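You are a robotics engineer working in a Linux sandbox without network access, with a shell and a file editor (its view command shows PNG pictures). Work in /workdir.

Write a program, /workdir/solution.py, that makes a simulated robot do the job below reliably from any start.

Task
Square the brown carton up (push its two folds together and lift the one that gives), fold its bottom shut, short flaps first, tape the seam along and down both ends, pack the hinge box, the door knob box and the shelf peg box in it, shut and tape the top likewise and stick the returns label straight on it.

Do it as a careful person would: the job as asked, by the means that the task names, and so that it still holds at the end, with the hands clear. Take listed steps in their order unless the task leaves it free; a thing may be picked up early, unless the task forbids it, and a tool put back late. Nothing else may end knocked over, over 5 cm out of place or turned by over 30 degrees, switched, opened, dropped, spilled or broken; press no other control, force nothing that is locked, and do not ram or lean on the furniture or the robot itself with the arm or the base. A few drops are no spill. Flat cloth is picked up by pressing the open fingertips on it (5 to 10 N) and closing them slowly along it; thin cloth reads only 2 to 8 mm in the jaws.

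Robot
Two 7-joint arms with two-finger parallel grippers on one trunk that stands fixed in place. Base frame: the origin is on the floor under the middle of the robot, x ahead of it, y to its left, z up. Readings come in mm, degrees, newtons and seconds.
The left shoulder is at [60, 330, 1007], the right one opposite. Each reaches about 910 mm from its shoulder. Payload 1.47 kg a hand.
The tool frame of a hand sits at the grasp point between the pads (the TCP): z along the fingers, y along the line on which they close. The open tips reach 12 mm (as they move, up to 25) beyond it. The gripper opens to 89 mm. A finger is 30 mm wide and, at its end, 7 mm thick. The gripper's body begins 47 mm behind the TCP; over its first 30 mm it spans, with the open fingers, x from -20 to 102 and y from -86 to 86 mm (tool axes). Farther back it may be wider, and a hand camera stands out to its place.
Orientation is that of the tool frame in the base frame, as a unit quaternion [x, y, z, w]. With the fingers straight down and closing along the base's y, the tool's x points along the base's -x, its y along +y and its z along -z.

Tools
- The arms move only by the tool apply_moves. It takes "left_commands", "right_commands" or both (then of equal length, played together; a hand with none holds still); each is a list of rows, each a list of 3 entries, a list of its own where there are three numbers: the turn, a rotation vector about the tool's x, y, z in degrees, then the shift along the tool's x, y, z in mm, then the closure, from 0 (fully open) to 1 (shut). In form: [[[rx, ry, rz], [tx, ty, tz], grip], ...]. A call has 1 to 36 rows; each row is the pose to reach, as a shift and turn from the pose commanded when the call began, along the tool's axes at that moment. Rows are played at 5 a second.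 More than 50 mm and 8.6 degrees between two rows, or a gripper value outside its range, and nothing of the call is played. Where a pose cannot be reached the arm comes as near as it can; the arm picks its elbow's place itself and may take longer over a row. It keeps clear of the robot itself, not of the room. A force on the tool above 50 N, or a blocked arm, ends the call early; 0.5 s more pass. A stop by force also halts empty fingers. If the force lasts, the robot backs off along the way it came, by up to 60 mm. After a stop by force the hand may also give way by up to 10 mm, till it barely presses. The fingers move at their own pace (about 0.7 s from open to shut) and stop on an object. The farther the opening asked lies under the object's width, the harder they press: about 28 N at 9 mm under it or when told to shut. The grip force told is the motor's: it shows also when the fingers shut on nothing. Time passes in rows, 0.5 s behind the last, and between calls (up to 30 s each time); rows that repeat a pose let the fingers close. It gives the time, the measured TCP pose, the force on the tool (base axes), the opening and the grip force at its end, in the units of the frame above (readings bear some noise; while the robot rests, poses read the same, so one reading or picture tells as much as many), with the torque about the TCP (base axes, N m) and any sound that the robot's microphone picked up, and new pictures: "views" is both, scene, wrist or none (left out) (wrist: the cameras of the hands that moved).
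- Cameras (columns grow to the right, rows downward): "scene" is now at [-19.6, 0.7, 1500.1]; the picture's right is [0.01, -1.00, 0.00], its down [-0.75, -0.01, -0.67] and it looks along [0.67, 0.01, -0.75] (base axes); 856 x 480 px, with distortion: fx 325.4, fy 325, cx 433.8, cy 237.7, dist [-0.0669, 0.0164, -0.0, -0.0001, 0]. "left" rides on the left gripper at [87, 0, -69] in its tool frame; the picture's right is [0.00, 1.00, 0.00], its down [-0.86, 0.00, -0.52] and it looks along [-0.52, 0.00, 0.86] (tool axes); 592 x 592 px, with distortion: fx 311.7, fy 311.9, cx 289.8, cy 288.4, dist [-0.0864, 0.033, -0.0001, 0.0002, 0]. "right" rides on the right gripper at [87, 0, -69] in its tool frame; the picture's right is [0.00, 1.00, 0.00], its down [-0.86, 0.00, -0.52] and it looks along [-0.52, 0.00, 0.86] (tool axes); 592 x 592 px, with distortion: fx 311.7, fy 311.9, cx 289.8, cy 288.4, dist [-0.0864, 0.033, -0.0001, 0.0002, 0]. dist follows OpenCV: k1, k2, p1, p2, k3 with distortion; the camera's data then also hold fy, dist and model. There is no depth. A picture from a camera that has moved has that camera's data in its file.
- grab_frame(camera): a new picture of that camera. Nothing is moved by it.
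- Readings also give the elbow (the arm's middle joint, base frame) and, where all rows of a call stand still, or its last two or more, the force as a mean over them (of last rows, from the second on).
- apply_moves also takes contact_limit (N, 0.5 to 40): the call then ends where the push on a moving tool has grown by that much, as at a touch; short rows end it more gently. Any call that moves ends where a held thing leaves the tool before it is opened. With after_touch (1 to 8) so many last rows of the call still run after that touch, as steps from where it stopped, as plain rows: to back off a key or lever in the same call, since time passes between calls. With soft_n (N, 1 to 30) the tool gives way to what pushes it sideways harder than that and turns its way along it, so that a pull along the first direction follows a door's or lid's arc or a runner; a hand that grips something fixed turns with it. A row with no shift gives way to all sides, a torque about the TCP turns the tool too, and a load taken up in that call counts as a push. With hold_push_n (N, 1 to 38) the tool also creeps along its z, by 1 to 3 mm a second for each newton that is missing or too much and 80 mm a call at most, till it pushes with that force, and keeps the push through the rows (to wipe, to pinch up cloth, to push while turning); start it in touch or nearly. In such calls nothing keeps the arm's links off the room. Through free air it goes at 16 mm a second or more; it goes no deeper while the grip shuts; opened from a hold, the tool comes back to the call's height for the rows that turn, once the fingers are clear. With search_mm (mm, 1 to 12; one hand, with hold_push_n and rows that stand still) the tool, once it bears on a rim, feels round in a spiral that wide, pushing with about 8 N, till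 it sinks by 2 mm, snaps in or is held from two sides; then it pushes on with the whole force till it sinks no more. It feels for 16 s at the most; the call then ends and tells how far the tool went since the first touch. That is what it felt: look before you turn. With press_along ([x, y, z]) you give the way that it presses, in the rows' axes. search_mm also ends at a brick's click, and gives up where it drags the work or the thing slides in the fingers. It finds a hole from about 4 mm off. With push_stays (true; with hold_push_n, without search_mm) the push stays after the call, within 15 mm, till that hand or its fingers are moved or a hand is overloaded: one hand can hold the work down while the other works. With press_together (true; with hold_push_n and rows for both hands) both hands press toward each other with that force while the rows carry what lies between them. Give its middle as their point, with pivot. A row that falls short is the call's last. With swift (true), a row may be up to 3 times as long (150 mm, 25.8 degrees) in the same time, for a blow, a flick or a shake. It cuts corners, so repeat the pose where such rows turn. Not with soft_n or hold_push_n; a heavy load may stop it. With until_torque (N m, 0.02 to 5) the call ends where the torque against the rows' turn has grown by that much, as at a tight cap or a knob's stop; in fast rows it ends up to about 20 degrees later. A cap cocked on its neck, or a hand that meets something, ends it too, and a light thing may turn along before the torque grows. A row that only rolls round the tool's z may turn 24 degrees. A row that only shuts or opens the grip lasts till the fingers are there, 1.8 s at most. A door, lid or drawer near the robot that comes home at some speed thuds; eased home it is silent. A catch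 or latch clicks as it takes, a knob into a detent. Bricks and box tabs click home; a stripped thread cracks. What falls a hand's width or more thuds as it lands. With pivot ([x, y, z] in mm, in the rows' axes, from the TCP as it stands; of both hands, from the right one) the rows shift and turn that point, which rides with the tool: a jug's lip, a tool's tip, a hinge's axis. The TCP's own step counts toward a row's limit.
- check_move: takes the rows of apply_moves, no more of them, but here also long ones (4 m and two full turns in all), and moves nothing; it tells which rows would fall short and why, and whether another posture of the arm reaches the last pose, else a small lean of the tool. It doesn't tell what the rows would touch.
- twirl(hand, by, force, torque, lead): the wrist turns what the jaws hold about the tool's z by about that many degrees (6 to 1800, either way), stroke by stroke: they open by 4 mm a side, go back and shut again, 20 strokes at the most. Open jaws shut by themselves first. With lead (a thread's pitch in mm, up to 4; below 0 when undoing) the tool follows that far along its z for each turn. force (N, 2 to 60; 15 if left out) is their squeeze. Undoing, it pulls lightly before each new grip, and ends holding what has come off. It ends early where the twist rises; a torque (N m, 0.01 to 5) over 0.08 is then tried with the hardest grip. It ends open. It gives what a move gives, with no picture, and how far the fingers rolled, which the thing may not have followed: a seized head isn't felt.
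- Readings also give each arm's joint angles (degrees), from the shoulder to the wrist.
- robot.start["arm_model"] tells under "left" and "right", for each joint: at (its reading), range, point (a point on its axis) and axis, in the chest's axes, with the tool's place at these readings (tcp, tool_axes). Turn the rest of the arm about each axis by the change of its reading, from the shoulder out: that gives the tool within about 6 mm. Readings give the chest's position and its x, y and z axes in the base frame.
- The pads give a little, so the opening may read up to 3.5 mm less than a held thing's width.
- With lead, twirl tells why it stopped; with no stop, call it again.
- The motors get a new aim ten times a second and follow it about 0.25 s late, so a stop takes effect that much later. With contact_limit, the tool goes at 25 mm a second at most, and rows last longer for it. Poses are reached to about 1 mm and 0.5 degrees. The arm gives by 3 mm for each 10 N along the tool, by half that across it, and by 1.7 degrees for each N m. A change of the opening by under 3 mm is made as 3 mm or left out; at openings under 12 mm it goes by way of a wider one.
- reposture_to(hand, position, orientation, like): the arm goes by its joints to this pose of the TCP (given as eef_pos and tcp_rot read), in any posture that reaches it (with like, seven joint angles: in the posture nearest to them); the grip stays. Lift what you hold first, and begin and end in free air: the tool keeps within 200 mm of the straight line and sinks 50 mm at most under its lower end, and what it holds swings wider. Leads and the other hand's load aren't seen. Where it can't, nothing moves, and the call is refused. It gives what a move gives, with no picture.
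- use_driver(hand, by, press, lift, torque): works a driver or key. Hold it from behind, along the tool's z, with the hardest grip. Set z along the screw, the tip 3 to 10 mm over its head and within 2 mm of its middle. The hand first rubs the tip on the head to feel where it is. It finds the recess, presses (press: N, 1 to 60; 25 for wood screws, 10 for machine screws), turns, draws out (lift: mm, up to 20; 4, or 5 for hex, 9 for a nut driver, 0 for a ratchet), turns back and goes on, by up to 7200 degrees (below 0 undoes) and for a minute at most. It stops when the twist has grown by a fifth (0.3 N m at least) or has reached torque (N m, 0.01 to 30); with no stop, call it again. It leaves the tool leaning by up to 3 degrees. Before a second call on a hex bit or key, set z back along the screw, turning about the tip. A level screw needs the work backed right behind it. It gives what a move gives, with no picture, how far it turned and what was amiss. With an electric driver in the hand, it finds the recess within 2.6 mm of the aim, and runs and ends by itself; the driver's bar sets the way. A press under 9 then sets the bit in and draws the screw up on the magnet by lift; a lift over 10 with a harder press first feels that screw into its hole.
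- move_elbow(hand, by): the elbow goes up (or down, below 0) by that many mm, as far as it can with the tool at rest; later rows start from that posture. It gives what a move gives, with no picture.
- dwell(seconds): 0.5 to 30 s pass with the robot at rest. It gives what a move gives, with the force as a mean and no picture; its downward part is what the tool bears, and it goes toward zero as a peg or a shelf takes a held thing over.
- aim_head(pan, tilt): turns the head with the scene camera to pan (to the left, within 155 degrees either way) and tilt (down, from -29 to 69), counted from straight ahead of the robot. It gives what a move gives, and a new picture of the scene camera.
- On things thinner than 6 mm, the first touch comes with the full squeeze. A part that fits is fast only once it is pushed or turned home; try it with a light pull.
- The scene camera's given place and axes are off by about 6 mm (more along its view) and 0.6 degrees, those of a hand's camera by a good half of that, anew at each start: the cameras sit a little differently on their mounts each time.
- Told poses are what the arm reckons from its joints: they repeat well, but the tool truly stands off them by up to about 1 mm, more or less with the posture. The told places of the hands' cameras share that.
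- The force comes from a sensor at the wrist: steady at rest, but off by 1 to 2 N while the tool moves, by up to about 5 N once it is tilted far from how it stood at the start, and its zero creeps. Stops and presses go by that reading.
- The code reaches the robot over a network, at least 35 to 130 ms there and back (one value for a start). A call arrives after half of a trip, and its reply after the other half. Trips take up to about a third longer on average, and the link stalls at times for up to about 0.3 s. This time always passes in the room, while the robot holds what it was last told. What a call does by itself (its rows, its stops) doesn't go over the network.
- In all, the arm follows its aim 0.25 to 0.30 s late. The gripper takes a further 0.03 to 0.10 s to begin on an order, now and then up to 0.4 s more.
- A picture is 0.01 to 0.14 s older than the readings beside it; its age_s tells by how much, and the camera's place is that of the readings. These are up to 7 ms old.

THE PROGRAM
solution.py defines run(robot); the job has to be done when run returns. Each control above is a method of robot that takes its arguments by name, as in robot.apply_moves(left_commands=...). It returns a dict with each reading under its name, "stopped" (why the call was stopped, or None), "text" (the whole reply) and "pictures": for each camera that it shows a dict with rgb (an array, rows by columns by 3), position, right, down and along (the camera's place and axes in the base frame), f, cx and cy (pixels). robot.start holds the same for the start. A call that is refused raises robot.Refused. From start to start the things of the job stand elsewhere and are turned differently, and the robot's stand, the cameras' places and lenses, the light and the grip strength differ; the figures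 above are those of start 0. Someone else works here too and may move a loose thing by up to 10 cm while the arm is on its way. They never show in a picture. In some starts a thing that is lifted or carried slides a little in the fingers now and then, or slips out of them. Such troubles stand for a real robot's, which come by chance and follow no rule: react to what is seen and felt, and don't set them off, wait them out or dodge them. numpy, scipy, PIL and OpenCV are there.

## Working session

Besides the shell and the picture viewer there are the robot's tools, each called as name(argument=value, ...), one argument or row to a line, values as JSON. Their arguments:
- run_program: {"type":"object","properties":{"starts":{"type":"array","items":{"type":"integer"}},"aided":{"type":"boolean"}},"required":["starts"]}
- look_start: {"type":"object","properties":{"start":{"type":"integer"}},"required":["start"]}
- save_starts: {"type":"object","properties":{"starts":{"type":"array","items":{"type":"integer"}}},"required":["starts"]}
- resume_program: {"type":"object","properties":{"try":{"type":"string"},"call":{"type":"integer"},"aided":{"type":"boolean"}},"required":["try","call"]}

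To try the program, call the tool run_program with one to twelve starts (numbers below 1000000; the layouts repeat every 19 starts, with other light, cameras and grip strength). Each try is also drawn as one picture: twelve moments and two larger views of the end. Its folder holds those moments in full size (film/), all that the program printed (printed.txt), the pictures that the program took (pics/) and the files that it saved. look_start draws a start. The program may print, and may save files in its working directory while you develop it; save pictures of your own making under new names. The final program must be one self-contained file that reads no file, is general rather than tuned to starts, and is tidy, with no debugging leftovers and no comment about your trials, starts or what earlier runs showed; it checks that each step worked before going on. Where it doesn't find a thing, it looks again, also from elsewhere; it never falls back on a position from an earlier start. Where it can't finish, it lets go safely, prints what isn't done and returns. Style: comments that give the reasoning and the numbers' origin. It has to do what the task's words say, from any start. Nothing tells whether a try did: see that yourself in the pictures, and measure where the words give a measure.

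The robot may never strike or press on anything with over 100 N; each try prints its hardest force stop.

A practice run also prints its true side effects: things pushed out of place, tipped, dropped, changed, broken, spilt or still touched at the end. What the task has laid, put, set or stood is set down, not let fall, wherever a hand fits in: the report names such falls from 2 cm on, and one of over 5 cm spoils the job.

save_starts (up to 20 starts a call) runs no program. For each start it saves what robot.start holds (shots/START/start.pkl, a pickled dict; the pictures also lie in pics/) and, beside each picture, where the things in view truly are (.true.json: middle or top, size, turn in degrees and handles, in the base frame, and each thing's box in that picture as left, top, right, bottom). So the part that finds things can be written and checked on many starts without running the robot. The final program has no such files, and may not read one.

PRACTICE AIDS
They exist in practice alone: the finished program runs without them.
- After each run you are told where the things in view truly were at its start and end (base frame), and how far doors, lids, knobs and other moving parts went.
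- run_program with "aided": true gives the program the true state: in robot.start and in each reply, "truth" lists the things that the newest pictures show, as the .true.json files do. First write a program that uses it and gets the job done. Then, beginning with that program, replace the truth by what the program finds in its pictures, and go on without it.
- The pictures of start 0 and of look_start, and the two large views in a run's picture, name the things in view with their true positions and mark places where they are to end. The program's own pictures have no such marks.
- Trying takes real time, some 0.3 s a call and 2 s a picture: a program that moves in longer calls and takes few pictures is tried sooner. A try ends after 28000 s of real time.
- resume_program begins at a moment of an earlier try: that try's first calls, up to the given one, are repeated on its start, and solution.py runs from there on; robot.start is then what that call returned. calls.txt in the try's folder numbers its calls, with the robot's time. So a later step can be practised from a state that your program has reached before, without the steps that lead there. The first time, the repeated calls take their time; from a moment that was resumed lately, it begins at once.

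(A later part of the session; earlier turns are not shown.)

```bash
cd /workdir && cat src/07_job.py
```

```text
# ---------------------------------------------------------------- the job

SHUT = 95, 95, 90, 90       # the four flaps' folds
CARD = 1.5, 6               # what the jaws read on one flap


class Job:
    """The steps. Each starts from what it sees, so that it can be tried again, and checks its end."""

    def __init__(self, robot):
        self.robot, self.body = robot, Body(robot)
        self.mounts = {camera: np.zeros(6) for camera in (*HANDS, 'scene')}
        self.views, self.seen = [], None
        self.bench = self.gun = self.label = self.carton = None
        self.gun_home = self.gun_rest = None
        self.boxes, self.sites = {}, {}

    @property
    def rim(self):
        """The height of the standing carton's upper hinges."""
        return self.carton.corners()[0][:, 2].max()

    # ------------------------------------------------------------ looking

    def look(self, *cameras):
        return [View(self.robot.grab_frame(camera=camera)['pictures'][camera], self.mounts[camera])
                for camera in cameras]

    def stand_back(self, target, *hands):
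        """Takes the hands to their porches, open and pointing at a place, as their cameras then do."""
        self.body.travel({hand: [(PORCH[hand], frame(target - PORCH[hand], self.body.aim[hand][1][:, 0])
                                  @ turn(Y, 5), 0)] for hand in hands})

    def carton_views(self):
        """The carton from three sides; the pictures hold until it is handled."""
        if self.carton is not self.seen:
            self.stand_back(at_height(self.carton.place, BENCH + 90), *HANDS)
            self.views = self.look(LEFT, RIGHT, 'scene')
        return self.views

    def from_above(self, place, height):
        """A picture straight down, which shows a standing flap against the bench."""
        pose = camera_pose(at_height(place, height), place, self.body.outward(RIGHT, place))
        self.body.travel({RIGHT: [(*pose, 0)]})
        return self.look(RIGHT)

    def see_carton(self, *rivals, views=None):
        """Fits the carton as expected or in a rival shape; if none fits well, all round about too."""
        views = self.views = views or self.carton_views()
        shapes = [self.carton, *rivals]
        found = best_fit([shape.moved(*shape.state) for shape in shapes], views, 24)
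        if found.match < 0.45:
            found = best_fit([found] + [
                shape.moved(*(shape.place + 70 * heading(way))[:2], shape.yaw + twist)
                for shape in shapes for way in range(0, 360, 60) for twist in (-15, 15)], views, 40)
        require(found.match > 0.2, 'the carton is not seen')
        self.carton = self.seen = found
        return found

    def expect(self, *flaps):
        """Notes the folds that a move should have given the standing carton's flaps."""
        self.carton = self.carton.moved(*self.carton.state[:4], *flaps)

    def fixtures(self):
        return self.gun.put(GUN) + self.label.put(FEEDER)

    def locate(self, thing, views, taken):
        """Someone may have moved it meanwhile, so it is also searched for."""
        return best_fit([thing.moved(*thing.state), search(thing, views, self.bench, taken)], views, 10)

    def find_again(self, thing, views, taken=()):
        found = self.locate(thing, views, taken)
        require(found.match > 0.3, 'a thing is not seen where it lay, nor near by')
        return found

    def overviews(self):
        """Gives ever more pictures of the whole bench, from above and from the head."""
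        views = []
        for ahead, aside in ((530, 0), (600, 110), (470, -80)):
            ways = {hand: [] for hand in HANDS}
            for hand, way in ways.items():
                for roll in (0, 50, -50):
                    place = vec(ahead, -115 + SIDE[hand] * (265 + aside), 1190) + 60 * heading(roll)
                    way.append((*camera_pose(place, place - UP + 0.1 * heading(roll), heading(roll)), 0))
            self.body.travel(ways)
            for poses in zip(*ways.values()):
                self.body.move({hand: [pose] for hand, pose in zip(HANDS, poses)})
                views += self.look(*HANDS)
            self.stand_back(vec(620, -150, BENCH), *HANDS)
            views += self.look('scene')
            yield views

    def take_stock(self):
        """Finds the loose things anew, after trouble that may have scattered them."""
        for views in self.overviews():
            gun, *boxes = things = [self.locate(self.gun, views, [])] + [
                self.locate(box, views, self.fixtures()) for box in self.boxes.values()]
            if gun.match > 0.3:
                self.gun = gun
            self.boxes.update({name: box for name, box in zip(self.boxes, boxes) if box.match > 0.25})
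            if min(thing.match for thing in things) > 0.35:
                break

    def survey(self):
        """Finds everything from above, and fits the cameras' mounts by what they all see."""
        self.robot.aim_head(pan=-12, tilt=50)
        mounts = [(self.mounts[hand], vec(2.5, 2.5, 2.5, 0.25, 0.25, 0.25)) for hand in HANDS]
        mounts.append((self.mounts['scene'], vec(4, 4, 7, 0.5, 0.5, 0.5)))
        for views in self.overviews():
            self.bench, taken, things = bench_top(views), [], []
            for thing in (tape_gun(), flat_carton(), label_sheet(FEEDER_TOP), *map(small_box, BOXES)):
                things.append(search(thing, views, self.bench, taken))
                taken += things[-1].corners() if taken else things[-1].put(GUN)
            fit(things, views, 12, mounts)
            if min(thing.match for thing in things) > 0.4:
                break
        require(min(thing.match for thing in things) > 0.3, 'not all things are seen')
        self.gun, flat, self.label, *boxes = things
        self.boxes = dict(zip(BOXES, boxes))
        self.label.state[2] = wrap(self.label.yaw, 180)     # its free end is towards the robot

        def slots(guess):       # the dark slots between the flaps of the upper two walls
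            points = [guess.at(-s, t, BENCH + 10) for s in range(29, 46, 2) for t in (-110, -90, -70, 70, 90, 110)]
            return sum(view.shows('dark', points).sum() for view in views)

        self.carton = max(flat, flat.moved(*flat.place[:2], wrap(flat.yaw + 180)), key=slots)
        self.choose_sites()

    def choose_sites(self):
        """The wishes suit the arms best: folds to the left and right, seam towards the left arm."""
        def choose(site, wish, yaws, more=()):
            return site.choose(wish, yaws, self.fixtures() + list(more), self.bench, self.body.arms)

        before_label = self.label.put([patch((-210, -100), (-55, 55))])     # the hand that takes it
        self.sites = {'squaring': choose(squaring_site(), self.carton.state, range(-100, -49, 6)),
                      'shearing': choose(shearing_site(), (605, -170, -80), range(-90, -59, 10)),
                      'taping': choose(taping_site(), (605, -170, -35), (-35,), before_label),
                      'packing': choose(packing_site(), (590, -130, 0), (0,))}

    # ------------------------------------------------------------ moves that several steps share

    def come_down(self, ways, height):
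        """Brings the hands over their ways' starts and gently down to them."""
        self.body.travel({hand: [shifted(way[0], height * UP), *way] for hand, way in ways.items()})
        touched = self.body.move({hand: way[:1] for hand, way in ways.items()}, step=15, contact_limit=5)
        require(not touched, 'the fingers met something on their way down')

    def rise(self, height, *hands):
        """Up, and a little towards the shoulders, since the reach shortens with the height."""
        self.body.shift({hand: height * (UP - 0.15 * self.body.outward(hand, self.body.aim[hand][0]))
                         for hand in hands}, step=30)

    def holds(self, widths, *hands):
        return all(widths[0] < self.body.width(hand) < widths[1] for hand in hands)

    def pinch(self, ways):
        """Takes upright flaps from above; gives the ways with the fingers shut."""
        self.come_down({hand: [(*way[0][:2], closure(40)), *way] for hand, way in ways.items()}, 55)
        self.body.grip(0, *ways)
        require(self.holds(CARD, *ways), 'the fingers missed a flap')

    def unpinch(self, *hands):
        self.body.grip(30, *hands)
        self.rise(70, *hands)

    def drag(self, hand, thing, goal, over, newtons):
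        """Slides a thing to a goal under the fingertips, which start from a pose over it."""
        body = self.body
        self.come_down({hand: riding(over, thing, goal)}, 100)
        body.press(hand, newtons, body.force(hand))
        body.go(hand, *riding(body.aim[hand], thing, goal), step=10, swing=3)
        self.rise(100, hand)

    def let_go(self):
        """After trouble: sets a box down, frees the fingers, rises and puts the gun back."""
        body, self.seen = self.body, None
        body.settle(*HANDS)
        if LEFT in body.load:
            body.shift({LEFT: (BENCH - body.aim[LEFT][0][2]) * UP}, step=5, contact_limit=2)
            del body.load[LEFT]
        for hand in HANDS:
            if hand not in body.load:
                body.grip(min(FULL_OPENING, body.width(hand) + 16), hand)
            self.rise(np.clip(1030 + 100 * (hand in body.load) - body.aim[hand][0][2], 0, 200), hand)
        if RIGHT in body.load:
            self.stand_back(at_height(self.carton.place, BENCH + 90), LEFT)
            self.return_gun()

    # ------------------------------------------------------------ the small boxes

    def hindrances(self, name):
        others = [part for other, box in self.boxes.items() if other != name for part in box.corners()]
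        return others + self.fixtures() + self.carton.corners()

    def roomiest(self, name, poses):
        """The first of the poses that leaves the left hand 8 of room, else the best one."""
        poses = map(self.body.arms[LEFT].within_reach, poses)
        return max(poses, key=lambda pose: min(8, hand_room(pose, self.hindrances(name))))

    def grasp_for(self, name, side):
        return self.roomiest(name, [box_grasp(self.boxes[name], name, side, along)
                                    for along in (0, -7, 7, -14, 14)])

    def free_place(self, name, twists, needed=()):
        box = self.boxes[name]
        return parking_site().choose(box.state, box.yaw + vec(*twists), [*self.hindrances(name), *needed],
                                     self.bench, self.body.arms)

    def slide_free(self, name, site):
        box = self.boxes[name]
        sides = [turn(UP, roll) @ self.body.outward(LEFT, box.place) for roll in (0, -60, 60, -120, 120)]
        over = self.roomiest(name, [
            fingertips(box.at(0, 0, BENCH + BOXES[name][3] + 20), leaning(side, 6, side), 16) for side in sides])
        self.drag(LEFT, box, site, over, 4)
        self.boxes[name] = box.moved(*site.state)

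    def reach_for_box(self, name, onward):
        """Brings the fingers down beside a box, such that the arm can follow onward(grasp).
        Gives the grasp, or None if the box had to be slid free first or has moved meanwhile."""
        body, box = self.body, self.boxes[name]
        grasps = [grasp for grasp in (self.grasp_for(name, box.along), self.grasp_for(name, -box.along))
                  if pitch_of(grasp[1]) > 3 and abs(body.roll(LEFT, grasp)) < 150]
        roomy = [grasp for grasp in grasps if hand_room(grasp, self.hindrances(name)) >= 0]
        way = body.easiest(LEFT, [[shifted(grasp, 170 * UP), grasp, shifted(grasp, 210 * UP), *onward(grasp)]
                                  for grasp in roomy or grasps])
        body.travel({LEFT: way})
        for height in (55, 0, None):
            self.boxes[name] = self.find_again(self.boxes[name], self.look(LEFT), self.fixtures())
            grasp = self.grasp_for(name, way[0][1][:, 0])
            if height is None or not is_at(self.boxes[name], box, 20, 12):
                break
            site = box if roomy else self.free_place(name, [0])
            if not is_at(site, box, 15, 12):
                return self.slide_free(name, site)
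            body.go(LEFT, shifted(grasp, max(height, 22) * UP), step=25)
            body.go(LEFT, shifted(grasp, height * UP), step=15, contact_limit=4)
        if norm(body.pose(LEFT)[0] - grasp[0]) < 8:
            return grasp
        return self.rise(np.clip(900 - body.aim[LEFT][0][2], 0, 150), LEFT)

    def take_box(self, name, onward):
        """Lifts a box. Gives a function for the tool's pose that has it stand at a place."""
        body = self.body
        grasp = next(filter(None, (self.reach_for_box(name, onward) for _ in range(4))), None)
        require(grasp, 'the fingers found no way down beside it')
        for width in BOXES[name][2:]:       # after a fall it may lie on its side
            body.grip(width - 6, LEFT)      # light enough for a card box
            if self.holds((width - 4, width + 3), LEFT):
                body.load[LEFT] = body.width(LEFT)
                break
        require(LEFT in body.load, 'it is not between the fingers')
        place, R = body.pose(LEFT)
        side, pitch = unit(np.cross(UP, R[:, 1])), pitch_of(R)
        foot = leaning(side, pitch, side).T @ (at_height(self.boxes[name].place, BENCH) - place) * (1, 0, 1)
        away = unit(self.boxes[name].place - self.label.place)       # from under the label's free end
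        body.go(LEFT, shifted(grasp[:2], 10 * UP), shifted(grasp[:2], 30 * UP + 15 * away), step=10)
        self.rise(180, LEFT)

        def setting(place, side, tilt=0):
            R = turn(side, tilt) @ leaning(side, pitch, side)
            return place - R @ foot, R

        return setting

    def set_box_down(self, pose):
        """From 22 over its place, more than it can have slid in the fingers, down to a touch."""
        body = self.body
        body.go(LEFT, shifted(pose, 22 * UP), step=20)
        require(body.go(LEFT, shifted(pose, -12 * UP), step=3, contact_limit=1.5), 'it came to rest on nothing')
        body.grip(body.load.pop(LEFT) + 8, LEFT)
        body.shift({LEFT: -35 * body.aim[LEFT][1][:, 2]}, step=10)

    def clear_the_way(self):
        """Moves aside the boxes that lie where the carton and the hands need room."""
        needed = [part for site in self.sites.values() for part in site.corners()]
        for name in BOXES:
            if least(room_round(needed + self.carton.corners()), self.boxes[name].corners())[0] > 12:
                continue
            box, site = self.boxes[name], self.free_place(name, (0, -30, 30, -60, 60, 90), needed)
            setting = self.take_box(name, lambda grasp: riding(shifted(grasp, 160 * UP), box, site))
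            pose = setting(at_height(site.place, BENCH), site.along * np.sign(
                site.along @ turn(UP, site.yaw - box.yaw) @ self.body.aim[LEFT][1][:, 0]))
            self.body.go(LEFT, shifted(pose, 160 * UP))
< truncated lines 286-438 >
...s = self.carton_views() + self.from_above(carton.place, self.rim + 300)
        carton = self.see_carton(views=views)
        for end in (-112, 112):     # from above, a flap that still stood would hide the bench beyond it
            blade = [carton.at(end, t, self.rim + z) for t in range(-50, 51, 10) for z in (45, 55, 65)]
            if views[-1].shows('card', blade).mean() > 0.75:
                self.expect(0, 0)
                raise Trouble('a short flap still stands')

    # ------------------------------------------------------------ taping

    def take_gun(self):
        """Gives the tool's pose in the gun's frame."""
        body = self.body

        def grasp():
            axes = turn(UP, self.gun.yaw)
            return self.gun.at(0, 0, HANDLE_HEIGHT) + axes @ GUN_GRIP[0], axes @ GUN_GRIP[1], closure(53)

        body.travel({RIGHT: [shifted(grasp(), 170 * UP), grasp(), shifted(grasp(), 250 * UP)]})
        for _ in range(7):
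            self.gun = self.find_again(self.gun, self.look(RIGHT))
            off = body.aim[RIGHT][0] - grasp()[0]
            if norm(off[:2]) > 12:
                body.go(RIGHT, shifted(body.aim[RIGHT], (150 - off[2]) * UP), shifted(grasp(), 150 * UP))
            elif off[2] > 70:
                body.go(RIGHT, shifted(grasp(), 55 * UP), step=25)
            else:
                break
        body.go(RIGHT, shifted(grasp(), 22 * UP), shifted(grasp(), -8 * UP), step=3, contact_limit=2)
        require(norm(body.pose(RIGHT)[0] - grasp()[0]) < 7, 'the palm did not meet the handle')
        body.grip(0, RIGHT)
        require(self.holds((18, 25), RIGHT), 'the handle is not between the fingers')
        body.load[RIGHT] = body.width(RIGHT)
        self.gun_home = self.gun_home or self.gun       # also after a fall it goes back to its place
        self.gun_rest = riding(body.pose(RIGHT), self.gun, self.gun_home)[-1]
        place = turn(UP, -self.gun.yaw) @ (body.pose(RIGHT)[0] - self.gun.at(0, 0, HANDLE_HEIGHT))
        return place * (1, 0, 1), GUN_GRIP[1]

    def return_gun(self):
        body, rest = self.body, self.gun_rest
        body.travel({RIGHT: [shifted(rest, 200 * UP), rest]})
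        body.go(RIGHT, shifted(rest, 40 * UP), step=25)
        body.go(RIGHT, shifted(rest, -6 * UP), step=3, contact_limit=3)
        del body.load[RIGHT]
        self.gun, self.gun_home = self.gun_home, None
        body.grip(53, RIGHT)
        body.shift({RIGHT: 170 * UP}, step=30)

    def shut_and_tape(self):
        body, carton, top = self.body, self.see_carton(), self.rim + 2
        ways = long_flap_ways(carton, self.rim)
        self.come_down(ways, 60 - min(0, *carton.state[6:]) * 0.6)
        unloaded = body.force(LEFT)
        require(not body.move(ways, step=15, contact_limit=20), 'the long flaps do not give')
        body.shift({RIGHT: 100 * UP - 60 * carton.across})
        body.press(LEFT, 12, unloaded)
        self.carton = carton.moved(*carton.place[:2], carton.yaw + 4, carton.state[3], *SHUT)
        self.stand_back(at_height(carton.place, top - 40), RIGHT)
        views = self.look(RIGHT, 'scene') + self.from_above(carton.at(130, -30, 0), top + 290)
        carton = self.see_carton(views=views)
        require(min(carton.state[6:]) > 75, 'the long flaps are not down')

        grip = self.take_gun()
        body.press(LEFT, 12, unloaded)      # a touch of one hand takes the push out of both
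        body.shift({RIGHT: 50 * UP}, step=8)
        body.shift({RIGHT: 200 * UP}, step=25)

        def track(*points):
            return with_gun(grip, carton, top, points)

        def roll_on_wall(way, inward):
            """The tape sticks only where the roller presses, so it feels for each end wall."""
            body.press(RIGHT, 5.5, body.force(RIGHT), inward)
            felt = body.aim[RIGHT][0] - way[0][0]
            body.go(RIGHT, *[shifted(pose, felt) for pose in way], step=5)
            return felt

        down = track((190, 90, 30), (150, 20, 15), (140, -LEG, 8), (126, -LEG, 8))
        far_end = track((116, -LEG, 8), (116, -3, 8), (115, 1, 12), (113, 3, 16), (90, 3, 20), (50, 3, 25))
        seam = track((0, 4, 30), (-50, 4, 40), (-100, 4, 45), (-114, 4, 48), (-122, 4, 50), (-130, -1, 51),
                     (-134, -6, 52), (-134, -16, 52))
        near_end = track((-122, -16, 52), (-122, -LEG, 52))
        tear_off = track((-150, -LEG, 52), (-200, -40, 52), (-235, 0, 52), (-235, 80, 45))
        body.travel({RIGHT: down + far_end + seam + tear_off})
        body.go(RIGHT, *down, step=15, swing=4)
        felt = roll_on_wall(far_end, -carton.along)
        # The tape now holds the flaps; the left hand makes way, and holds the carton against the roller.
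        body.shift({LEFT: 70 * UP - 10 * carton.along + 20 * carton.across})
        R = frame(0.3 * carton.along - carton.across - 1.1 * UP, -carton.along)
        self.come_down({LEFT: [fingertips(carton.at(-30, 58, top + 18), R)]}, 50)
        body.press(LEFT, 11, body.force(LEFT))
        body.go(RIGHT, *[shifted(pose, felt) for pose in seam], step=6)
        roll_on_wall(near_end, carton.along)
        body.go(RIGHT, *tear_off, step=10)
        body.shift({LEFT: 60 * UP - 25 * carton.along})
        self.stand_back(at_height(carton.place, top - 40), LEFT)
        self.return_gun()
        self.check_tape(top)

    def check_tape(self, top):
        self.seen, ajar = None, self.carton.moved(*self.carton.state[:6], 40, 40)
        carton = self.see_carton(ajar)
        require(min(carton.state[6:]) > 75, 'the flaps have sprung open')
        far_wall = carton.at(114, 0, top - 40)
        pose = camera_pose(far_wall + 80 * carton.along - 145 * carton.across + 115 * UP, far_wall, UP)
        self.body.travel({RIGHT: [shifted(pose, 100 * UP), pose]})
        self.body.go(RIGHT, pose)
        views = self.views + self.look(RIGHT)
        self.rise(100, RIGHT)
        strips = {'along the seam': (UP, [carton.at(s, 0, top) for s in range(-100, 101, 10)])}
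        for end, side in (('near', -1), ('far', 1)):
            strips[f'down the {end} end'] = side * carton.along, [
                carton.at(side * 114, 0, top - z) for z in range(12, 37, 4)]
        for where, (normal, strip) in strips.items():
            # the tape's warmth exceeds the card's by 0.2 in the shade and by 1 in the light
            seen = [view.warmth(strip) - view.warmth(strip + 45 * side * carton.across) > 0.1
                    for view in views for side in (-1, 1) if unit(view.camera()[0] - strip[0]) @ normal > 0.2]
            require(np.any(seen, axis=0).mean() > 0.7, f'no tape is seen {where}')

    # ------------------------------------------------------------ the other way up

    def turn_over(self):
        """Between the hands' open fingertips it is turned along x, lifted and rolled end over end."""
        body, site = self.body, self.sites['packing']
        turned = standing_carton(TOP_RIM, site.place, site.yaw)
        carton = self.see_carton(turned)
        if self.rim < BOTTOM_RIM - 1:
            return
        middle = at_height(carton.place, BENCH + 112)       # just over the lower flaps' hinges
        aloft = at_height(site.place, BENCH + 212)

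        def turning(hand, yaw, gap=0):      # one fingertip, 51 from the middle, pushes it round
            shift = SIDE[hand] * (51 * (X - heading(yaw)) + (79 + gap) * heading(yaw + 90))
            return on_wall(middle + shift, hand, 45, half=0)

        ways = {hand: [turning(hand, carton.yaw, 25), *[turning(hand, yaw) for yaw in np.linspace(carton.yaw, 0, 8)],
                       on_wall(middle, hand, 45), on_wall(middle + 100 * UP, hand, 45),
                       *[on_wall(aloft, hand, raised) for raised in np.linspace(45, 0, 9)],
                       *[on_wall(aloft, hand, 0, turn(Y, roll) @ UP) for roll in range(6, 181, 6)],
                       *[on_wall(aloft, hand, raised, -UP) for raised in np.linspace(-5, -65, 11)],
                       on_wall(aloft - 125 * UP, hand, -65, -UP)] for hand in HANDS}
        self.come_down(ways, 130)
        body.move({hand: way[1:10] for hand, way in ways.items()}, step=6)
        body.move({hand: way[10:] for hand, way in ways.items()}, step=25)
        body.shift({hand: -22 * UP for hand in HANDS}, step=4)
        body.shift({hand: 20 * SIDE[hand] * Y for hand in HANDS}, step=7)
        self.rise(170, *HANDS)
        self.carton = turned
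        self.see_carton(carton.moved(*site.state))
        require(self.rim < BOTTOM_RIM - 1, 'the carton has not turned over')

    def spread_long_flaps(self):
        """Bent out by 102 they stay at about 45, which leaves the gripper room. The light carton
        would follow the finger, so the other hand holds it back from inside, as low as it can."""
        for hand, other in (HANDS, HANDS[::-1]):
            carton = self.see_carton()
            folds, out = dict(zip(HANDS, carton.state[6:])), SIDE[hand] * carton.across
            if folds[hand] < -35:
                continue
            hinge = carton.at(0, 0, self.rim + 2) + 77 * out
            way = [pushing(hinge + 55 * (UP * cos(fold) - out * sin(fold)),
                           -out * cos(fold) - UP * sin(fold), leaning(-out, 20, out))
                   for fold in np.r_[np.linspace(folds[hand] + 16, -102, 14), np.linspace(-90, -20, 7)]]
            stop = pushing(hinge - 152 * out + (-12 if folds[other] < -35 else 18) * UP, out, leaning(out, 6, -out))
            ways = {hand: way, other: [shifted(stop, 14 * out)] + [stop] * (len(way) - 1)}
            self.come_down(ways, 95)
            self.body.move(ways, step=15)
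            self.body.shift({other: 10 * out})
            self.rise(120, *HANDS)
            self.expect(*carton.state[4:6], *{**folds, hand: -45}.values())
            self.see_carton(carton)
        require(max(self.carton.state[6:]) < -25, 'the flaps have not stayed apart')

    # ------------------------------------------------------------ the label

    def stick_label(self):
        """Takes it by its free end, sets its far end down and lays it back along the seam."""
        body, carton, top = self.body, self.see_carton(), self.rim + 2

        def over(along, height, side, opening=0):
            return fingertips(carton.at(along, -34, top + height), label_grip(carton.along, 45, side), opening)

        def grasp(side):
            return fingertips(self.label.at(-43, 0, FEEDER_TOP), label_grip(self.label.along, 25, side), 30)

        def laying(side):       # 97 from the fingertips to the far end, which stays where it first touches
            return ([over(0, height, side) for height in (150, 95, 78)]
                    + [over(57 - 97 * cos(slope), 97 * sin(slope), side) for slope in (40, 25, 12)])

        way = body.easiest(LEFT, [[shifted(grasp(side), -60 * self.label.along + 150 * UP), grasp(side),
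                                   shifted(grasp(side), 180 * UP), *laying(side), over(-110, 80, side)]
                                  for side in (1, -1)])
        side = np.sign(way[0][1][:, 0] @ self.label.across)
        body.travel({LEFT: way})
        self.label = self.find_again(self.label, self.look(LEFT, 'scene'))
        self.label.state[2] = wrap(self.label.yaw, 180)
        pose, ahead = grasp(side), self.label.along
        body.go(LEFT, shifted(pose, -60 * ahead + 15 * UP), step=25)
        require(not body.go(LEFT, shifted(pose, -25 * ahead), pose, step=8, contact_limit=4), 'the fingers met the feeder')
        body.grip(0, LEFT)
        require(self.holds((0.4, 3), LEFT), 'the label is not between the fingers')
        body.go(LEFT, *[shifted(pose[:2], along * ahead + height * UP)      # peels it off its liner
                        for along, height in ((0, 10), (8, 30), (25, 60), (30, 100), (0, 180))], step=10)
        body.go(LEFT, laying(side)[0], step=25)
        body.go(LEFT, *laying(side)[1:], step=6)
        body.go(LEFT, over(-40, 14, side, 14), step=3)
        body.grip(14, LEFT)
        body.go(LEFT, over(-70, 15, side, 14), step=3)
        body.go(LEFT, over(-110, 80, side, 14), step=10)
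        self.seen = None

    def press_label(self):
        body, carton, top = self.body, self.see_carton(), self.rim + 2
        label = label_sheet(top).moved(*carton.at(0, -34, 0)[:2], carton.yaw)
        label = self.find_again(label, self.views, self.fixtures())
        require(is_at(label, carton, 60, 181) and abs(wrap(label.yaw - carton.yaw, 180)) < 6,
                'the label does not lie straight on the carton')
        along = label.along * np.sign(label.along @ carton.along)
        dabs = [fingertips(at_height(label.place, top + 14) + s * along, leaning(along, 8, along), 40)
                for s in (42, 14, -14, -42)]
        self.come_down({RIGHT: dabs}, 80)
        for dab in dabs:
            body.go(RIGHT, dab)
            body.shift({RIGHT: -24 * UP}, step=3, contact_limit=5)
            body.go(RIGHT, dab)
        self.rise(80, RIGHT)
        self.stand_back(at_height(carton.place, top), RIGHT)

    def steps(self):
        def closing(end):
            return [(f'turning the carton to shut its {end}', self.bring_to_taping),
                    (f"folding the {end}'s short flaps", self.fold_short_flaps),
                    (f'shutting and taping the {end}', self.shut_and_tape)]

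        # Two boxes lie side by side on the short flaps, 9 over the bench; the third lies on them.
        return [('finding the things', self.survey),
                ('clearing room for the carton', self.clear_the_way),
                ('squaring the carton up', self.square_up),
                ('standing it up', self.stand_up),
                ('setting its walls square', self.shear),
                *closing('bottom'),
                ('turning it over', self.turn_over),
                ('spreading its flaps', self.spread_long_flaps),
                ('packing the hinge box', lambda: self.pack('hinge box', -33, BENCH + 9)),
                ('packing the door knob box', lambda: self.pack('door knob box', 33, BENCH + 9)),
                ('packing the shelf peg box', lambda: self.pack('shelf peg box', 0, BENCH + 45)),
                *closing('top'),
                ('sticking the label on', self.stick_label),
                ('pressing the label down', self.press_label)]


def attempt(robot, text, action):
    try:
        action()
        return True
    except (Trouble, robot.Refused) as trouble:
        print(f'Trouble in {text}: {trouble}')
        return False


def run(robot):
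    job = Job(robot)
    steps = job.steps()
    for index, (text, step) in enumerate(steps):
        for _ in range(5):
            if attempt(robot, text, step):
                break
            if attempt(robot, 'letting go', job.let_go) and job.sites:
                attempt(robot, 'looking round', job.take_stock)
        else:
            print('Not done:', '; '.join(text for text, _ in steps[index:]))
            return
    print('The carton is packed, taped and labelled.')
```

```bash
cd /workdir && sed -n 284,445p src/07_job.py
```

```text
                site.along @ turn(UP, site.yaw - box.yaw) @ self.body.aim[LEFT][1][:, 0]))
            self.body.go(LEFT, shifted(pose, 160 * UP))
            self.set_box_down(pose)
            self.rise(110, LEFT)
            self.boxes[name] = self.find_again(box.moved(*site.state), self.look(LEFT), self.fixtures())
            require(is_at(self.boxes[name], site, 25, 181), f'the {name} is not where it was put')

    def pack(self, name, along, floor):
        """Lays a box across the carton; the hand tilts so that its body stays over the middle."""
        def over():
            return carton.at(0, 12, 960), leaning(-carton.across, 15, -carton.across)

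        def way_over(start):    # half way the hand is half turned, the way round that the wrist allows
            half = turn(UP, (body.roll(LEFT, over()) - body.roll(LEFT, start)) / 2)
            return [(at_height((start[0] + over()[0]) / 2, 965), half @ start[1]), over()]

        body, carton = self.body, self.carton
        if least(room_round(carton.corners()[:1]), self.boxes[name].corners())[0] < -20:
            del self.boxes[name]
            return print(f'The {name} lies in the carton already.')
        self.stand_back(at_height(carton.place, BENCH + 90), RIGHT)
        setting = self.take_box(name, lambda grasp: [*way_over(grasp), shifted(over(), -180 * UP)])
        body.go(LEFT, *way_over(body.aim[LEFT]), step=30)
        carton = self.see_carton(views=self.look(RIGHT, 'scene'))
        pose = setting(carton.at(along, 6, floor), -carton.across, 9 * np.sign(along))
        body.go(LEFT, over(), (at_height(pose[0], 850), pose[1]), step=20)
        self.set_box_down(pose)
        body.go(LEFT, over())
        packed = carton.moved(*carton.at(along, 6, 0)[:2], carton.yaw + 90)
        face = [packed.at(s, t, floor + BOXES[name][3]) for s in range(-30, 31, 6) for t in range(-18, 19, 6)]
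        require(self.look(LEFT)[0].shows(BOXES[name][0], face).mean() > 0.1, 'it is not seen in the carton')
        del self.boxes[name]

    # ------------------------------------------------------------ making up the carton

    def drag_flat(self, site):
        """Slides the flat carton under the open fingertips, by a sixth of a turn at most."""
        flat = self.carton
        goal = flat.moved(*site.place[:2], flat.yaw + np.clip(wrap(site.yaw - flat.yaw), -60, 60))
        R = frame(-UP, flat.across * np.sign(flat.across[0]))
        self.drag(RIGHT, flat, goal, fingertips(flat.at(30, 0, BENCH + 22), R, FULL_OPENING), 8)
        self.carton = goal

    def square_up(self):
        body, site = self.body, self.sites['squaring']
        for _ in range(5):
            flat = self.see_carton()
            if len(flat.state) > 3:
                if flat.state[3] > 22:
                    return
                flat = flat_carton().moved(*flat.at(SHORT / 2, 0, 0)[:2], flat.yaw)
                break
            if is_at(flat, site, 18, 8):
                break
            self.drag_flat(site)
        tips = {hand: flat.at(-SIDE[hand] * (FLAT_HALF + 19), 0, BENCH + 17) for hand in HANDS}
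        ways = squaring_ways(flat, *[at_height(tips[hand], BENCH + 4) for hand in HANDS])
        self.come_down({hand: [fingertips(tips[hand], way[0][1]), *way] for hand, way in ways.items()}, 90)
        # The left tips stand on the bench. The right ones stay 8.5 over it, where they meet the
        # upper wall's edge, and push the carton against the left ones.
        for hand, lift in ((LEFT, 0.5), (RIGHT, 8.5)):
            body.shift({hand: -24 * UP}, step=1.5, contact_limit=2)
            require(abs(body.tip(hand)[2] - BENCH) < 4.5, 'the fingertips did not reach the bench')
            body.shift({hand: lift * UP})
        body.shift({LEFT: 13 * flat.along}, step=3)
        require(body.shift({RIGHT: -35 * flat.along}, step=3, contact_limit=3), 'no fold was felt')
        ways = squaring_ways(flat, body.tip(LEFT), body.tip(RIGHT))
        body.move({hand: way[:5] for hand, way in ways.items()}, step=3)
        body.move({hand: way[5:] for hand, way in ways.items()}, step=6, swing=4)
        body.move({hand: way[:-6:-1] for hand, way in ways.items()}, step=10, swing=5)
        body.shift({LEFT: -8 * flat.along, RIGHT: 30 * flat.along - 20 * UP}, step=6)
        body.shift({LEFT: -20 * flat.along + 60 * UP, RIGHT: 20 * flat.along + 30 * UP}, step=15)
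        self.rise(130, *HANDS)
        self.carton = lying_tube(flat.at(-35, 0, 0), flat.yaw, 40)
        tube = self.see_carton(flat)
        require(len(tube.state) > 3 and tube.state[3] > 22, 'the carton has not opened')

    def stand_up(self):
        """Lifts the upper wall's near flap, so that the carton comes to stand on its far flaps."""
        body, site, skew = self.body, self.sites['shearing'], self.carton.state[3]
        standing = standing_carton(BOTTOM_RIM, site.at(0, 77, 0) - 77 * heading(site.yaw + skew), site.yaw, skew)
        tube = self.see_carton(standing)
        if len(tube.state) > 4:
            return
        skew = tube.state[3]
        height = SHORT * sin(skew) + 4
        # slantwise from the left, and from above, which keeps the wrist off the bench
        level = frame(tube.across * cos(39) + tube.along * sin(39), tube.along)
        start = tube.at(SHORT * cos(skew) - 80, -121, BENCH + height), turn(tube.along, -22) @ level
        way = []
        for angle in range(10, 91, 5):      # 248 from the pinch to the far flaps' edges
            place = start[0] + (site.at(-80, 77, 0) - start[0]) * angle / 90
            z = BENCH + 248 * sin(angle) + height * cos(angle) + 15 * sin(angle) ** 0.5
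            way.append((at_height(place, z), turn(UP, wrap(site.yaw - tube.yaw) * angle / 90)
                        @ turn(tube.along, -max(angle, 22)) @ level))
        before = (*shifted(start, -60 * start[1][:, 2]), closure(36))
        self.come_down({LEFT: [before, start, *way]}, 100)
        require(not body.go(LEFT, start, step=15, contact_limit=4), "the fingers met the flap's edge")
        body.go(LEFT, (*shifted(start, 16 * UP), 1), step=5)
        body.grip(0, LEFT)
        require(self.holds(CARD, LEFT), 'the fingers missed the flap')
        body.go(LEFT, *way, step=20)
        require(self.holds(CARD, LEFT), 'the flap slipped out')
        body.shift({LEFT: -24 * UP}, step=3, contact_limit=2)
        self.unpinch(LEFT)
        self.carton = standing
        require(len(self.see_carton(tube).state) > 4, 'the carton does not stand')

    def shear(self):
        """Leans the walls over the other way by as much as they spring back, till they stay square."""
        body, carton = self.body, self.see_carton()
        skew = carton.state[3]
        far = at_height(carton.place + 77 * heading(carton.yaw + skew), BENCH + 228)

        def near(angle):
            return fingertips(far - 154 * heading(carton.yaw + angle) + 55 * carton.along,
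                              leaning(-carton.along, 30, -carton.along))

        hold = fingertips(far - 64 * carton.along, leaning(carton.along, 39, carton.along))
        if abs(skew - 90) > 5:
            beyond = 154 if skew < 90 else 45
            way = [near(angle) for angle in np.r_[np.linspace(skew, beyond, 20), np.linspace(beyond, 90, 10)]]
            self.pinch({LEFT: [hold], RIGHT: way})
            body.go(RIGHT, *way, step=15)
            self.unpinch(*HANDS)
            self.carton = standing_carton(self.rim, far - 77 * carton.across, carton.yaw)
            skew = self.see_carton().state[3]
        require(abs(skew - 91) < 9, 'the carton is not square')

    def bring_to_taping(self):
        """Slides it by its short flaps, turned short by the 6 degrees that folding turns it on."""
        carton, site = self.see_carton(), self.sites['taping']
        goal = carton.moved(*site.place[:2], site.yaw - 5)
        ways = {}
        for hand in HANDS:      # the fingers lean away from the shoulder, which lengthens the reach
            place = carton.at(-SIDE[hand] * 112, 0, self.rim + 45)
            lean = 20 * self.body.outward(hand, place) @ carton.across
            ways[hand] = riding(fingertips(place, leaning(carton.across, lean, -SIDE[hand] * carton.across)),
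                                carton, goal)
        self.pinch(ways)
        self.body.move(ways, step=20, swing=5)
        self.unpinch(*HANDS)
        self.carton = goal
        require(is_at(self.see_carton(), goal, 25, 10), 'the carton has not come along')

    def fold_short_flaps(self):
        body, carton = self.body, self.see_carton()
        ways = {hand: short_flap_way(carton, self.rim, hand) for hand in HANDS}
        self.come_down(ways, 45)
        body.move(ways, step=15)
        body.shift({hand: 8 * SIDE[hand] * carton.along for hand in HANDS})
        body.shift({hand: 80 * UP + 20 * SIDE[hand] * carton.along for hand in HANDS}, step=15)
        self.rise(110, *HANDS)
        self.expect(95, 95)
        views = self.carton_views() + self.from_above(carton.place, self.rim + 300)
        carton = self.see_carton(views=views)
        for end in (-112, 112):     # from above, a flap that still stood would hide the bench beyond it
            blade = [carton.at(end, t, self.rim + z) for t in range(-50, 51, 10) for z in (45, 55, 65)]
            if views[-1].shows('card', blade).mean() > 0.75:
                self.expect(0, 0)
                raise Trouble('a short flap still stands')
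```

```bash
cd /workdir && cat src/01_core.py src/02_arm.py src/03_body.py
```

```text
"""Make up a flat carton, pack three small boxes in it, tape it shut and label it.

Lengths are in mm, angles in degrees, forces in N, places in the base frame.
A pose is (position, orientation matrix); a waypoint may add the grip's closure.
"""
import re

import cv2
import numpy as np
from scipy.spatial.transform import Rotation

LEFT, RIGHT = HANDS = ('left', 'right')
SIDE = {LEFT: 1, RIGHT: -1}
X, Y, UP = np.eye(3)


class Trouble(Exception):
    """A step did not work; the text says what was seen or felt."""


def require(condition, otherwise):
    if not condition:
        raise Trouble(otherwise)


# ---------------------------------------------------------------- geometry

def vec(*values):
    return np.array(values, float)


def norm(v):
    return np.linalg.norm(v, axis=-1)


def unit(v):
    return v / norm(v)[..., None]


def sin(degrees):
    return np.sin(np.radians(degrees))


def cos(degrees):
    return np.cos(np.radians(degrees))


def heading(yaw):
    return vec(cos(yaw), sin(yaw), 0)


def yaw_of(v):
    return np.degrees(np.arctan2(v[1], v[0]))


def wrap(degrees, period=360):
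    return (degrees + period / 2) % period - period / 2


def at_height(p, z):
    return vec(p[0], p[1], z)


def turn(axis, degrees):
    return Rotation.from_rotvec(unit(axis) * np.radians(degrees)).as_matrix()


def rotvec(R):
    return Rotation.from_matrix(R).as_rotvec()


def angle_between(Ra, Rb):
    return np.degrees(norm(rotvec(Ra.T @ Rb)))


def frame(fingers, camera_side):
    """Tool orientation: fingers along one direction, the camera towards another."""
    z = unit(fingers)
    x = unit(camera_side - z * (camera_side @ z))
    return np.column_stack([x, np.cross(z, x), z])


def steps_between(a, b, step, swing):
    return max(1, int(np.ceil(max(norm(b[0] - a[0]) / step, angle_between(a[1], b[1]) / swing))))


def between(a, b, count):
    """The poses that lead from a to b in so many even steps."""
    r = rotvec(a[1].T @ b[1])
    return [(a[0] + (b[0] - a[0]) * t, a[1] @ Rotation.from_rotvec(r * t).as_matrix())
            for t in np.arange(1, count + 1) / count]


def shifted(pose, by):
    return (pose[0] + by, *pose[1:])



def swung(pose, centre, axis, degrees):
    """A pose turned about an axis through a point."""
    R = turn(axis, degrees)
    return (centre + R @ (pose[0] - centre), R @ pose[1], *pose[2:])

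# ---------------------------------------------------------------- the arms

class Arm:
    """Foresees an arm's joints along a path, for many postures at once.

    The robot follows rows with the least joint motion, so a damped least-squares
    step per row tells beforehand whether a path would wind a joint into its limit
    or pass a singular posture, where the wrist may swing the wrong way round.
    """
    LEVER = 300     # mm that weigh as much as one radian; about a link's length
    STRETCH = 638   # shoulder to wrist, 10 short of the straight arm

    def __init__(self, start, hand):
        model = start['arm_model'][hand]
        chest, axes = np.array(start['chest position']), np.array(start['chest axes'])
        self.side = SIDE[hand]
        self.zero = np.array(model['at'])
        self.low, self.high = np.array(model['range']).T
        self.points = chest + np.array(model['point']) @ axes
        self.axes = unit(np.array(model['axis']) @ axes)
        self.tcp = chest + np.array(model['tcp']) @ axes
        self.tool = Rotation.from_matrix((np.array(model['tool_axes']) @ axes).T).as_matrix()
        self.shoulder = self.points[0]
        self.wrist = self.tool.T @ (self.points[5] - self.tcp)

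    def within_reach(self, waypoint):
        """Leans a waypoint about the fingertips, as far as the arm's length asks; mostly not at all."""
        tip = waypoint[0] + 25 * waypoint[1][:, 2]
        for _ in range(4):
            place, R = waypoint[:2]
            span = R.T @ (self.shoulder - place)
            excess = np.hypot(norm(span[:2]) - norm(self.wrist[:2]), span[2] - self.wrist[2]) - self.STRETCH
            if excess > 0.3:        # a degree brings the wrist about 4.3 nearer
                waypoint = swung(waypoint, tip, np.cross(R[:, 2], tip - self.shoulder), min(excess / 4.3, 12))
        return waypoint

    def forward(self, q):
        """Tool places, tool axes, Jacobians and joint places for the postures q."""
        R, t = np.tile(np.eye(3), (len(q), 1, 1)), np.zeros((len(q), 3))
        points, axes = [], []
        for point, axis, angle in zip(self.points, self.axes, np.radians(q - self.zero).T):
            points.append(R @ point + t)
            axes.append(R @ axis)
            R = R @ Rotation.from_rotvec(angle[:, None] * axis).as_matrix()
            t = points[-1] - R @ point
        points, axes, p = np.stack(points, 1), np.stack(axes, 1), R @ self.tcp + t
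        J = np.concatenate([np.cross(axes, p[:, None] - points) / self.LEVER, axes], 2)
        return p, R @ self.tool, J.transpose(0, 2, 1), points

    def approach(self, q, pose, rounds, damping=1e-4):
        for _ in range(rounds):
            p, R, J, points = self.forward(q)
            error = np.hstack([(pose[0] - p) / self.LEVER, rotvec(pose[1] @ R.transpose(0, 2, 1))])
            JJ = J @ J.transpose(0, 2, 1)
            dq = J.transpose(0, 2, 1) @ np.linalg.solve(JJ + damping * np.eye(6), error[..., None])
            dq = np.degrees(dq[..., 0])
            dq /= np.maximum(1, np.abs(dq).max(1, keepdims=True) / 20)
            q = np.clip(q + dq, self.low, self.high)
        return q, norm(error) * self.LEVER, JJ, points

    def follow(self, q, start, way):
        """The postures at the way's end, and the worst strain met on it (0 is easy)."""
        worst, way = np.zeros(len(q)), [self.within_reach(pose) for pose in way]
        for a, b in zip([start, *way], way):
            for pose in between(a, b, steps_between(a, b, 40, 8)):
                q, miss, JJ, points = self.approach(q, pose, 3)
                room = np.minimum(q - self.low, self.high - q).min(1)
                agility = np.sqrt(np.abs(np.linalg.eigvalsh(JJ)[:, 0]))
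                elbow = points[:, 3] - self.shoulder
                strain = (np.maximum(0, miss - 1) * 2 + np.maximum(0, 15 - room) / 5
                          + np.maximum(0, 0.16 - agility) * 20
                          # the elbow belongs up and out, off the bench and the head
                          + np.maximum(0, 60 - elbow[:, 2]) / 40
                          + np.maximum(0, -self.side * elbow[:, 1] - np.maximum(90, elbow[:, 0])) / 30)
                worst = np.maximum(worst, strain)
        return q, worst

    def postures(self, pose):
        """A spread of the postures that reach a pose, the upper arm not thrown backward."""
        spread = np.random.default_rng(0).uniform(-1, 1, (240, 7))
        seeds = vec(0, 30, 0, 90, 0, 20, 0) + spread * vec(70, 30, 70, 40, 110, 70, 170)
        q, miss, _, _ = self.approach(seeds, pose, 30, 2e-3)
        return q[miss < 1]



# ---------------------------------------------------------------- moving

FULL_OPENING = 88.8
# Each hand changes its posture at a porch on its own side, 160 above the standing
# carton's flaps; from there it hides nothing on the bench from the head's camera.
PORCH = {LEFT: vec(450, 150, 1130), RIGHT: vec(450, -420, 1130)}
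GUN_NOSE = vec(150, 0, 150)     # in the tool's frame; only the gun is ever carried to a porch


def closure(opening):
    return 1 - opening / FULL_OPENING


def fingertips(place, R, opening=0):
    """The waypoint that puts the tips' middle at a place; they reach farther as they shut."""
    beyond = np.interp(opening, (0, 44, 67, FULL_OPENING), (25.6, 24.8, 20.5, 13))
    return place - beyond * R[:, 2], R, closure(opening)


def camera_pose(place, target, top):
    """The tool pose that has the hand's camera look from a place at a target."""
    R = frame(target - place, top) @ turn(Y, 31.3)      # the camera's tilt on the hand
    return place - R @ vec(87, 0, -69), R


class Body:
    """The two hands, moved by waypoints in the base frame."""

    def __init__(self, robot):
        self.robot, self.reading = robot, robot.start
        self.arms = {hand: Arm(robot.start, hand) for hand in HANDS}
        self.aim = {hand: (*self.pose(hand), max(0, closure(self.width(hand)))) for hand in HANDS}
        self.load = {}      # hand -> the width of what it carries

    def pose(self, hand):
        return (np.array(self.reading[f'{hand}_eef_pos']),
                Rotation.from_quat(self.reading[f'{hand}_tcp_rot']).as_matrix())

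    def tip(self, hand):
        """The middle of the shut fingers' tips."""
        place, R = self.pose(hand)
        return place + 25.6 * R[:, 2]

    def outward(self, hand, place):
        """The level direction from a shoulder to a place."""
        return unit(at_height(place - self.arms[hand].shoulder, 0))

    def roll(self, hand, pose):
        """How far the camera's side is turned from outward; the wrist's range ends near 180."""
        return wrap(yaw_of(pose[1][:, 0]) - yaw_of(self.outward(hand, pose[0])))

    def force(self, hand):
        return np.array(self.reading[f'{hand}_ft_force'])

    def width(self, hand):
        return self.reading[f'{hand}_width']

    def joints(self, hand):
        return np.array([self.reading[f'{hand}_joint angles']])

    def settle(self, *hands):
        """Counts further moves from where the hands are, which also takes out their sag."""
        for hand in hands:
            self.aim[hand] = (*self.pose(hand), self.aim[hand][2])

    def note(self, reading):
        """Takes in a reply. Jaws that have closed on by some mm have lost their load."""
        self.reading = reading
        for hand, width in self.load.items():
            if self.width(hand) < width - 3:
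                del self.load[hand]
                raise Trouble(f'the {hand} hand lost what it carried')

    def commands(self, hand, rows):
        p0, R0, _ = self.aim[hand]
        return [[np.degrees(rotvec(R0.T @ R)).tolist(), (R0.T @ (p - p0)).tolist(), float(grip)]
                for p, R, grip in rows]

    def play(self, rows, **options):
        """Plays equally many rows for each hand; tells whether they ended at a touch."""
        while any(rows.values()):
            commands = {f'{hand}_commands': self.commands(hand, rows[hand][:36]) for hand in rows}
            self.note(self.robot.apply_moves(**commands, **options))
            self.aim.update({hand: rows[hand][:36][-1] for hand in rows})
            stop, played = self.reading['stopped'], 36
            if stop:
                self.settle(*HANDS)
                if 'as much as was asked' in stop:
                    return True
                # a flap that the fingers leave counts as a lost thing too, but does no harm
                require('left the tool' in stop, stop)
                played = int(re.search(r'row (\d+)', stop)[1])
                self.move({hand: [rows[hand][played - 1]] for hand in rows})
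            for hand in rows:
                (p, R), (aimed_p, aimed_R, _) = self.pose(hand), self.aim[hand]
                # an arm gives by about 1.3 mm for each newton; more than that is a shortfall
                if (norm(p - aimed_p) > 12 + 1.3 * norm(self.force(hand))
                        or angle_between(R, aimed_R) > 10):
                    self.settle(hand)
                    raise Trouble(f'the {hand} hand fell short of its aim')
            rows = {hand: rows[hand][played:] for hand in rows}
        return False

    def move(self, ways, step=45, swing=8, **options):
        """Takes the hands together through their waypoints, by so much a row at most."""
        rows, now = {hand: [] for hand in ways}, dict(self.aim)
        for goals in zip(*[map(self.arms[hand].within_reach, way) for hand, way in ways.items()]):
            count = max(steps_between(now[hand], goal, step, swing) for hand, goal in zip(ways, goals))
            for hand, goal in zip(ways, goals):
                grip = goal[2] if len(goal) > 2 else now[hand][2]
                rows[hand] += [(*pose, grip) for pose in between(now[hand], goal, count)]
                now[hand] = rows[hand][-1]
        return self.play(rows, **options)

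    def go(self, hand, *way, **options):
        return self.move({hand: way}, **options)

    def shift(self, by, **options):
        return self.move({hand: [shifted(self.aim[hand], by[hand])] for hand in by}, **options)

    def grip(self, opening, *hands):
        self.play({hand: [(*self.aim[hand][:2], closure(opening))] for hand in hands})

    def press(self, hand, newtons, unloaded, way=-UP):
        """Moves a hand on till it pushes that hard, counted from its reading in free air."""
        for _ in range(12):
            lack = newtons + (self.force(hand) - unloaded) @ way
            if abs(lack) < 1.5:
                return
            self.shift({hand: np.clip(lack / 1.8, -5, 5) * way})    # about 1.8 N for each mm
        raise Trouble(f'the {hand} hand finds nothing to press on')

    def porch(self, hand, pose):
        """The porch's pose for a work pose: the tool turns with the arm, so the wrist need not."""
        swing = yaw_of(self.outward(hand, PORCH[hand])) - yaw_of(self.outward(hand, pose[0]))
        R = turn(UP, swing) @ pose[1]
        # a level hand keeps its wrist off the chest, and the gun hangs clear of the carton
        return PORCH[hand] + 100 * max(0, R[0, 2]) * X + 70 * (hand in self.load) * UP, R

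    def retreat(self, hand):
        """The porch, with the tool rolled if that makes the way there easier."""
        place, R = self.porch(hand, self.aim[hand])
        return min([(place, turn(UP, roll) @ R) for roll in (0, -20, 20, -40, 40)], key=lambda pose: round(
            self.arms[hand].follow(self.joints(hand), self.aim[hand], [pose])[1][0]))

    def travel(self, ways):
        """Brings the hands by their porches to their ways' starts, in postures fit for the rest."""
        self.move({hand: [self.retreat(hand)] for hand in ways})
        for hand, way in ways.items():
            self.change_posture(hand, way)
        self.move({hand: [self.porch(hand, way[0]), way[0]] for hand, way in ways.items()})
        self.settle(*ways)

    def burden(self, hand, q, start, way):
        """How hard a way is in the postures q, from the porch and back; plain postures are preferred."""
        arm, risen = self.arms[hand], at_height(way[-1][0], max(way[-1][0][2], 980))
        end, strain = arm.follow(q, start, [self.porch(hand, way[0]), *way, (risen, way[-1][1])])
        back = arm.follow(end, (risen, way[-1][1]), [self.porch(hand, way[-1])])[1]
        return strain + np.minimum(back, 6) / 4 + q[:, :6] ** 2 @ (3, 1, 1, 0, 1, 0) / 200 ** 2

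    def easiest(self, hand, ways):
        """Of several ways to do a thing, the one with the least strain and turning."""
        def cost(way):
            porch = self.porch(hand, way[0])
            turning = sum(angle_between(a[1], b[1]) for a, b in zip(way, way[1:]))
            return self.burden(hand, self.arms[hand].postures(porch), porch, way).min() + turning / 180

        return min(ways, key=cost)

    def change_posture(self, hand, way):
        """Goes to the way's porch by the joints, if the way is easier in another posture."""
        arm, now, pose = self.arms[hand], self.joints(hand), self.porch(hand, way[0])
        as_it_is = self.burden(hand, now, self.aim[hand], way)[0]
        if as_it_is < 0.7:
            return
        goals = arm.postures(pose)
        cost = self.burden(hand, goals, pose, way) + np.abs(goals - now).sum(1) / 1000
        for share in np.linspace(0, 1, 13):
            p, R, _, _ = arm.forward(now + share * (goals - now))
            for point in (p, p + R @ (GUN_NOSE if hand in self.load else vec(0, 0, 25))):
                # on the way it stays over the carton, before the chest and off the other arm
                cost += 10 * ((point[:, 2] < 1010) | (point[:, 0] < 230)
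                              | (arm.side * (point[:, 1] + 130) < 40))
        if len(goals) and cost.min() < as_it_is - 0.15:
            self.hop(hand, now[0], goals[cost.argmin()])

    def hop(self, hand, start, goal):
        """Leads the arm along a straight line in its joints; the robot refuses wide swings."""
        if np.abs(goal - start).max() <= 60:
            p, R, _, _ = self.arms[hand].forward(goal[None])
            try:
                self.note(self.robot.reposture_to(
                    hand=hand, position=p[0].tolist(), like=goal.tolist(),
                    orientation=Rotation.from_matrix(R[0]).as_quat().tolist()))
            except self.robot.Refused:
                require(np.abs(goal - start).max() > 10, f'the {hand} arm found no way to its posture')
            else:
                self.settle(hand)
                return require(not self.reading['stopped'], self.reading['stopped'])
        self.hop(hand, start, (start + goal) / 2)
        self.hop(hand, (start + goal) / 2, goal)
```

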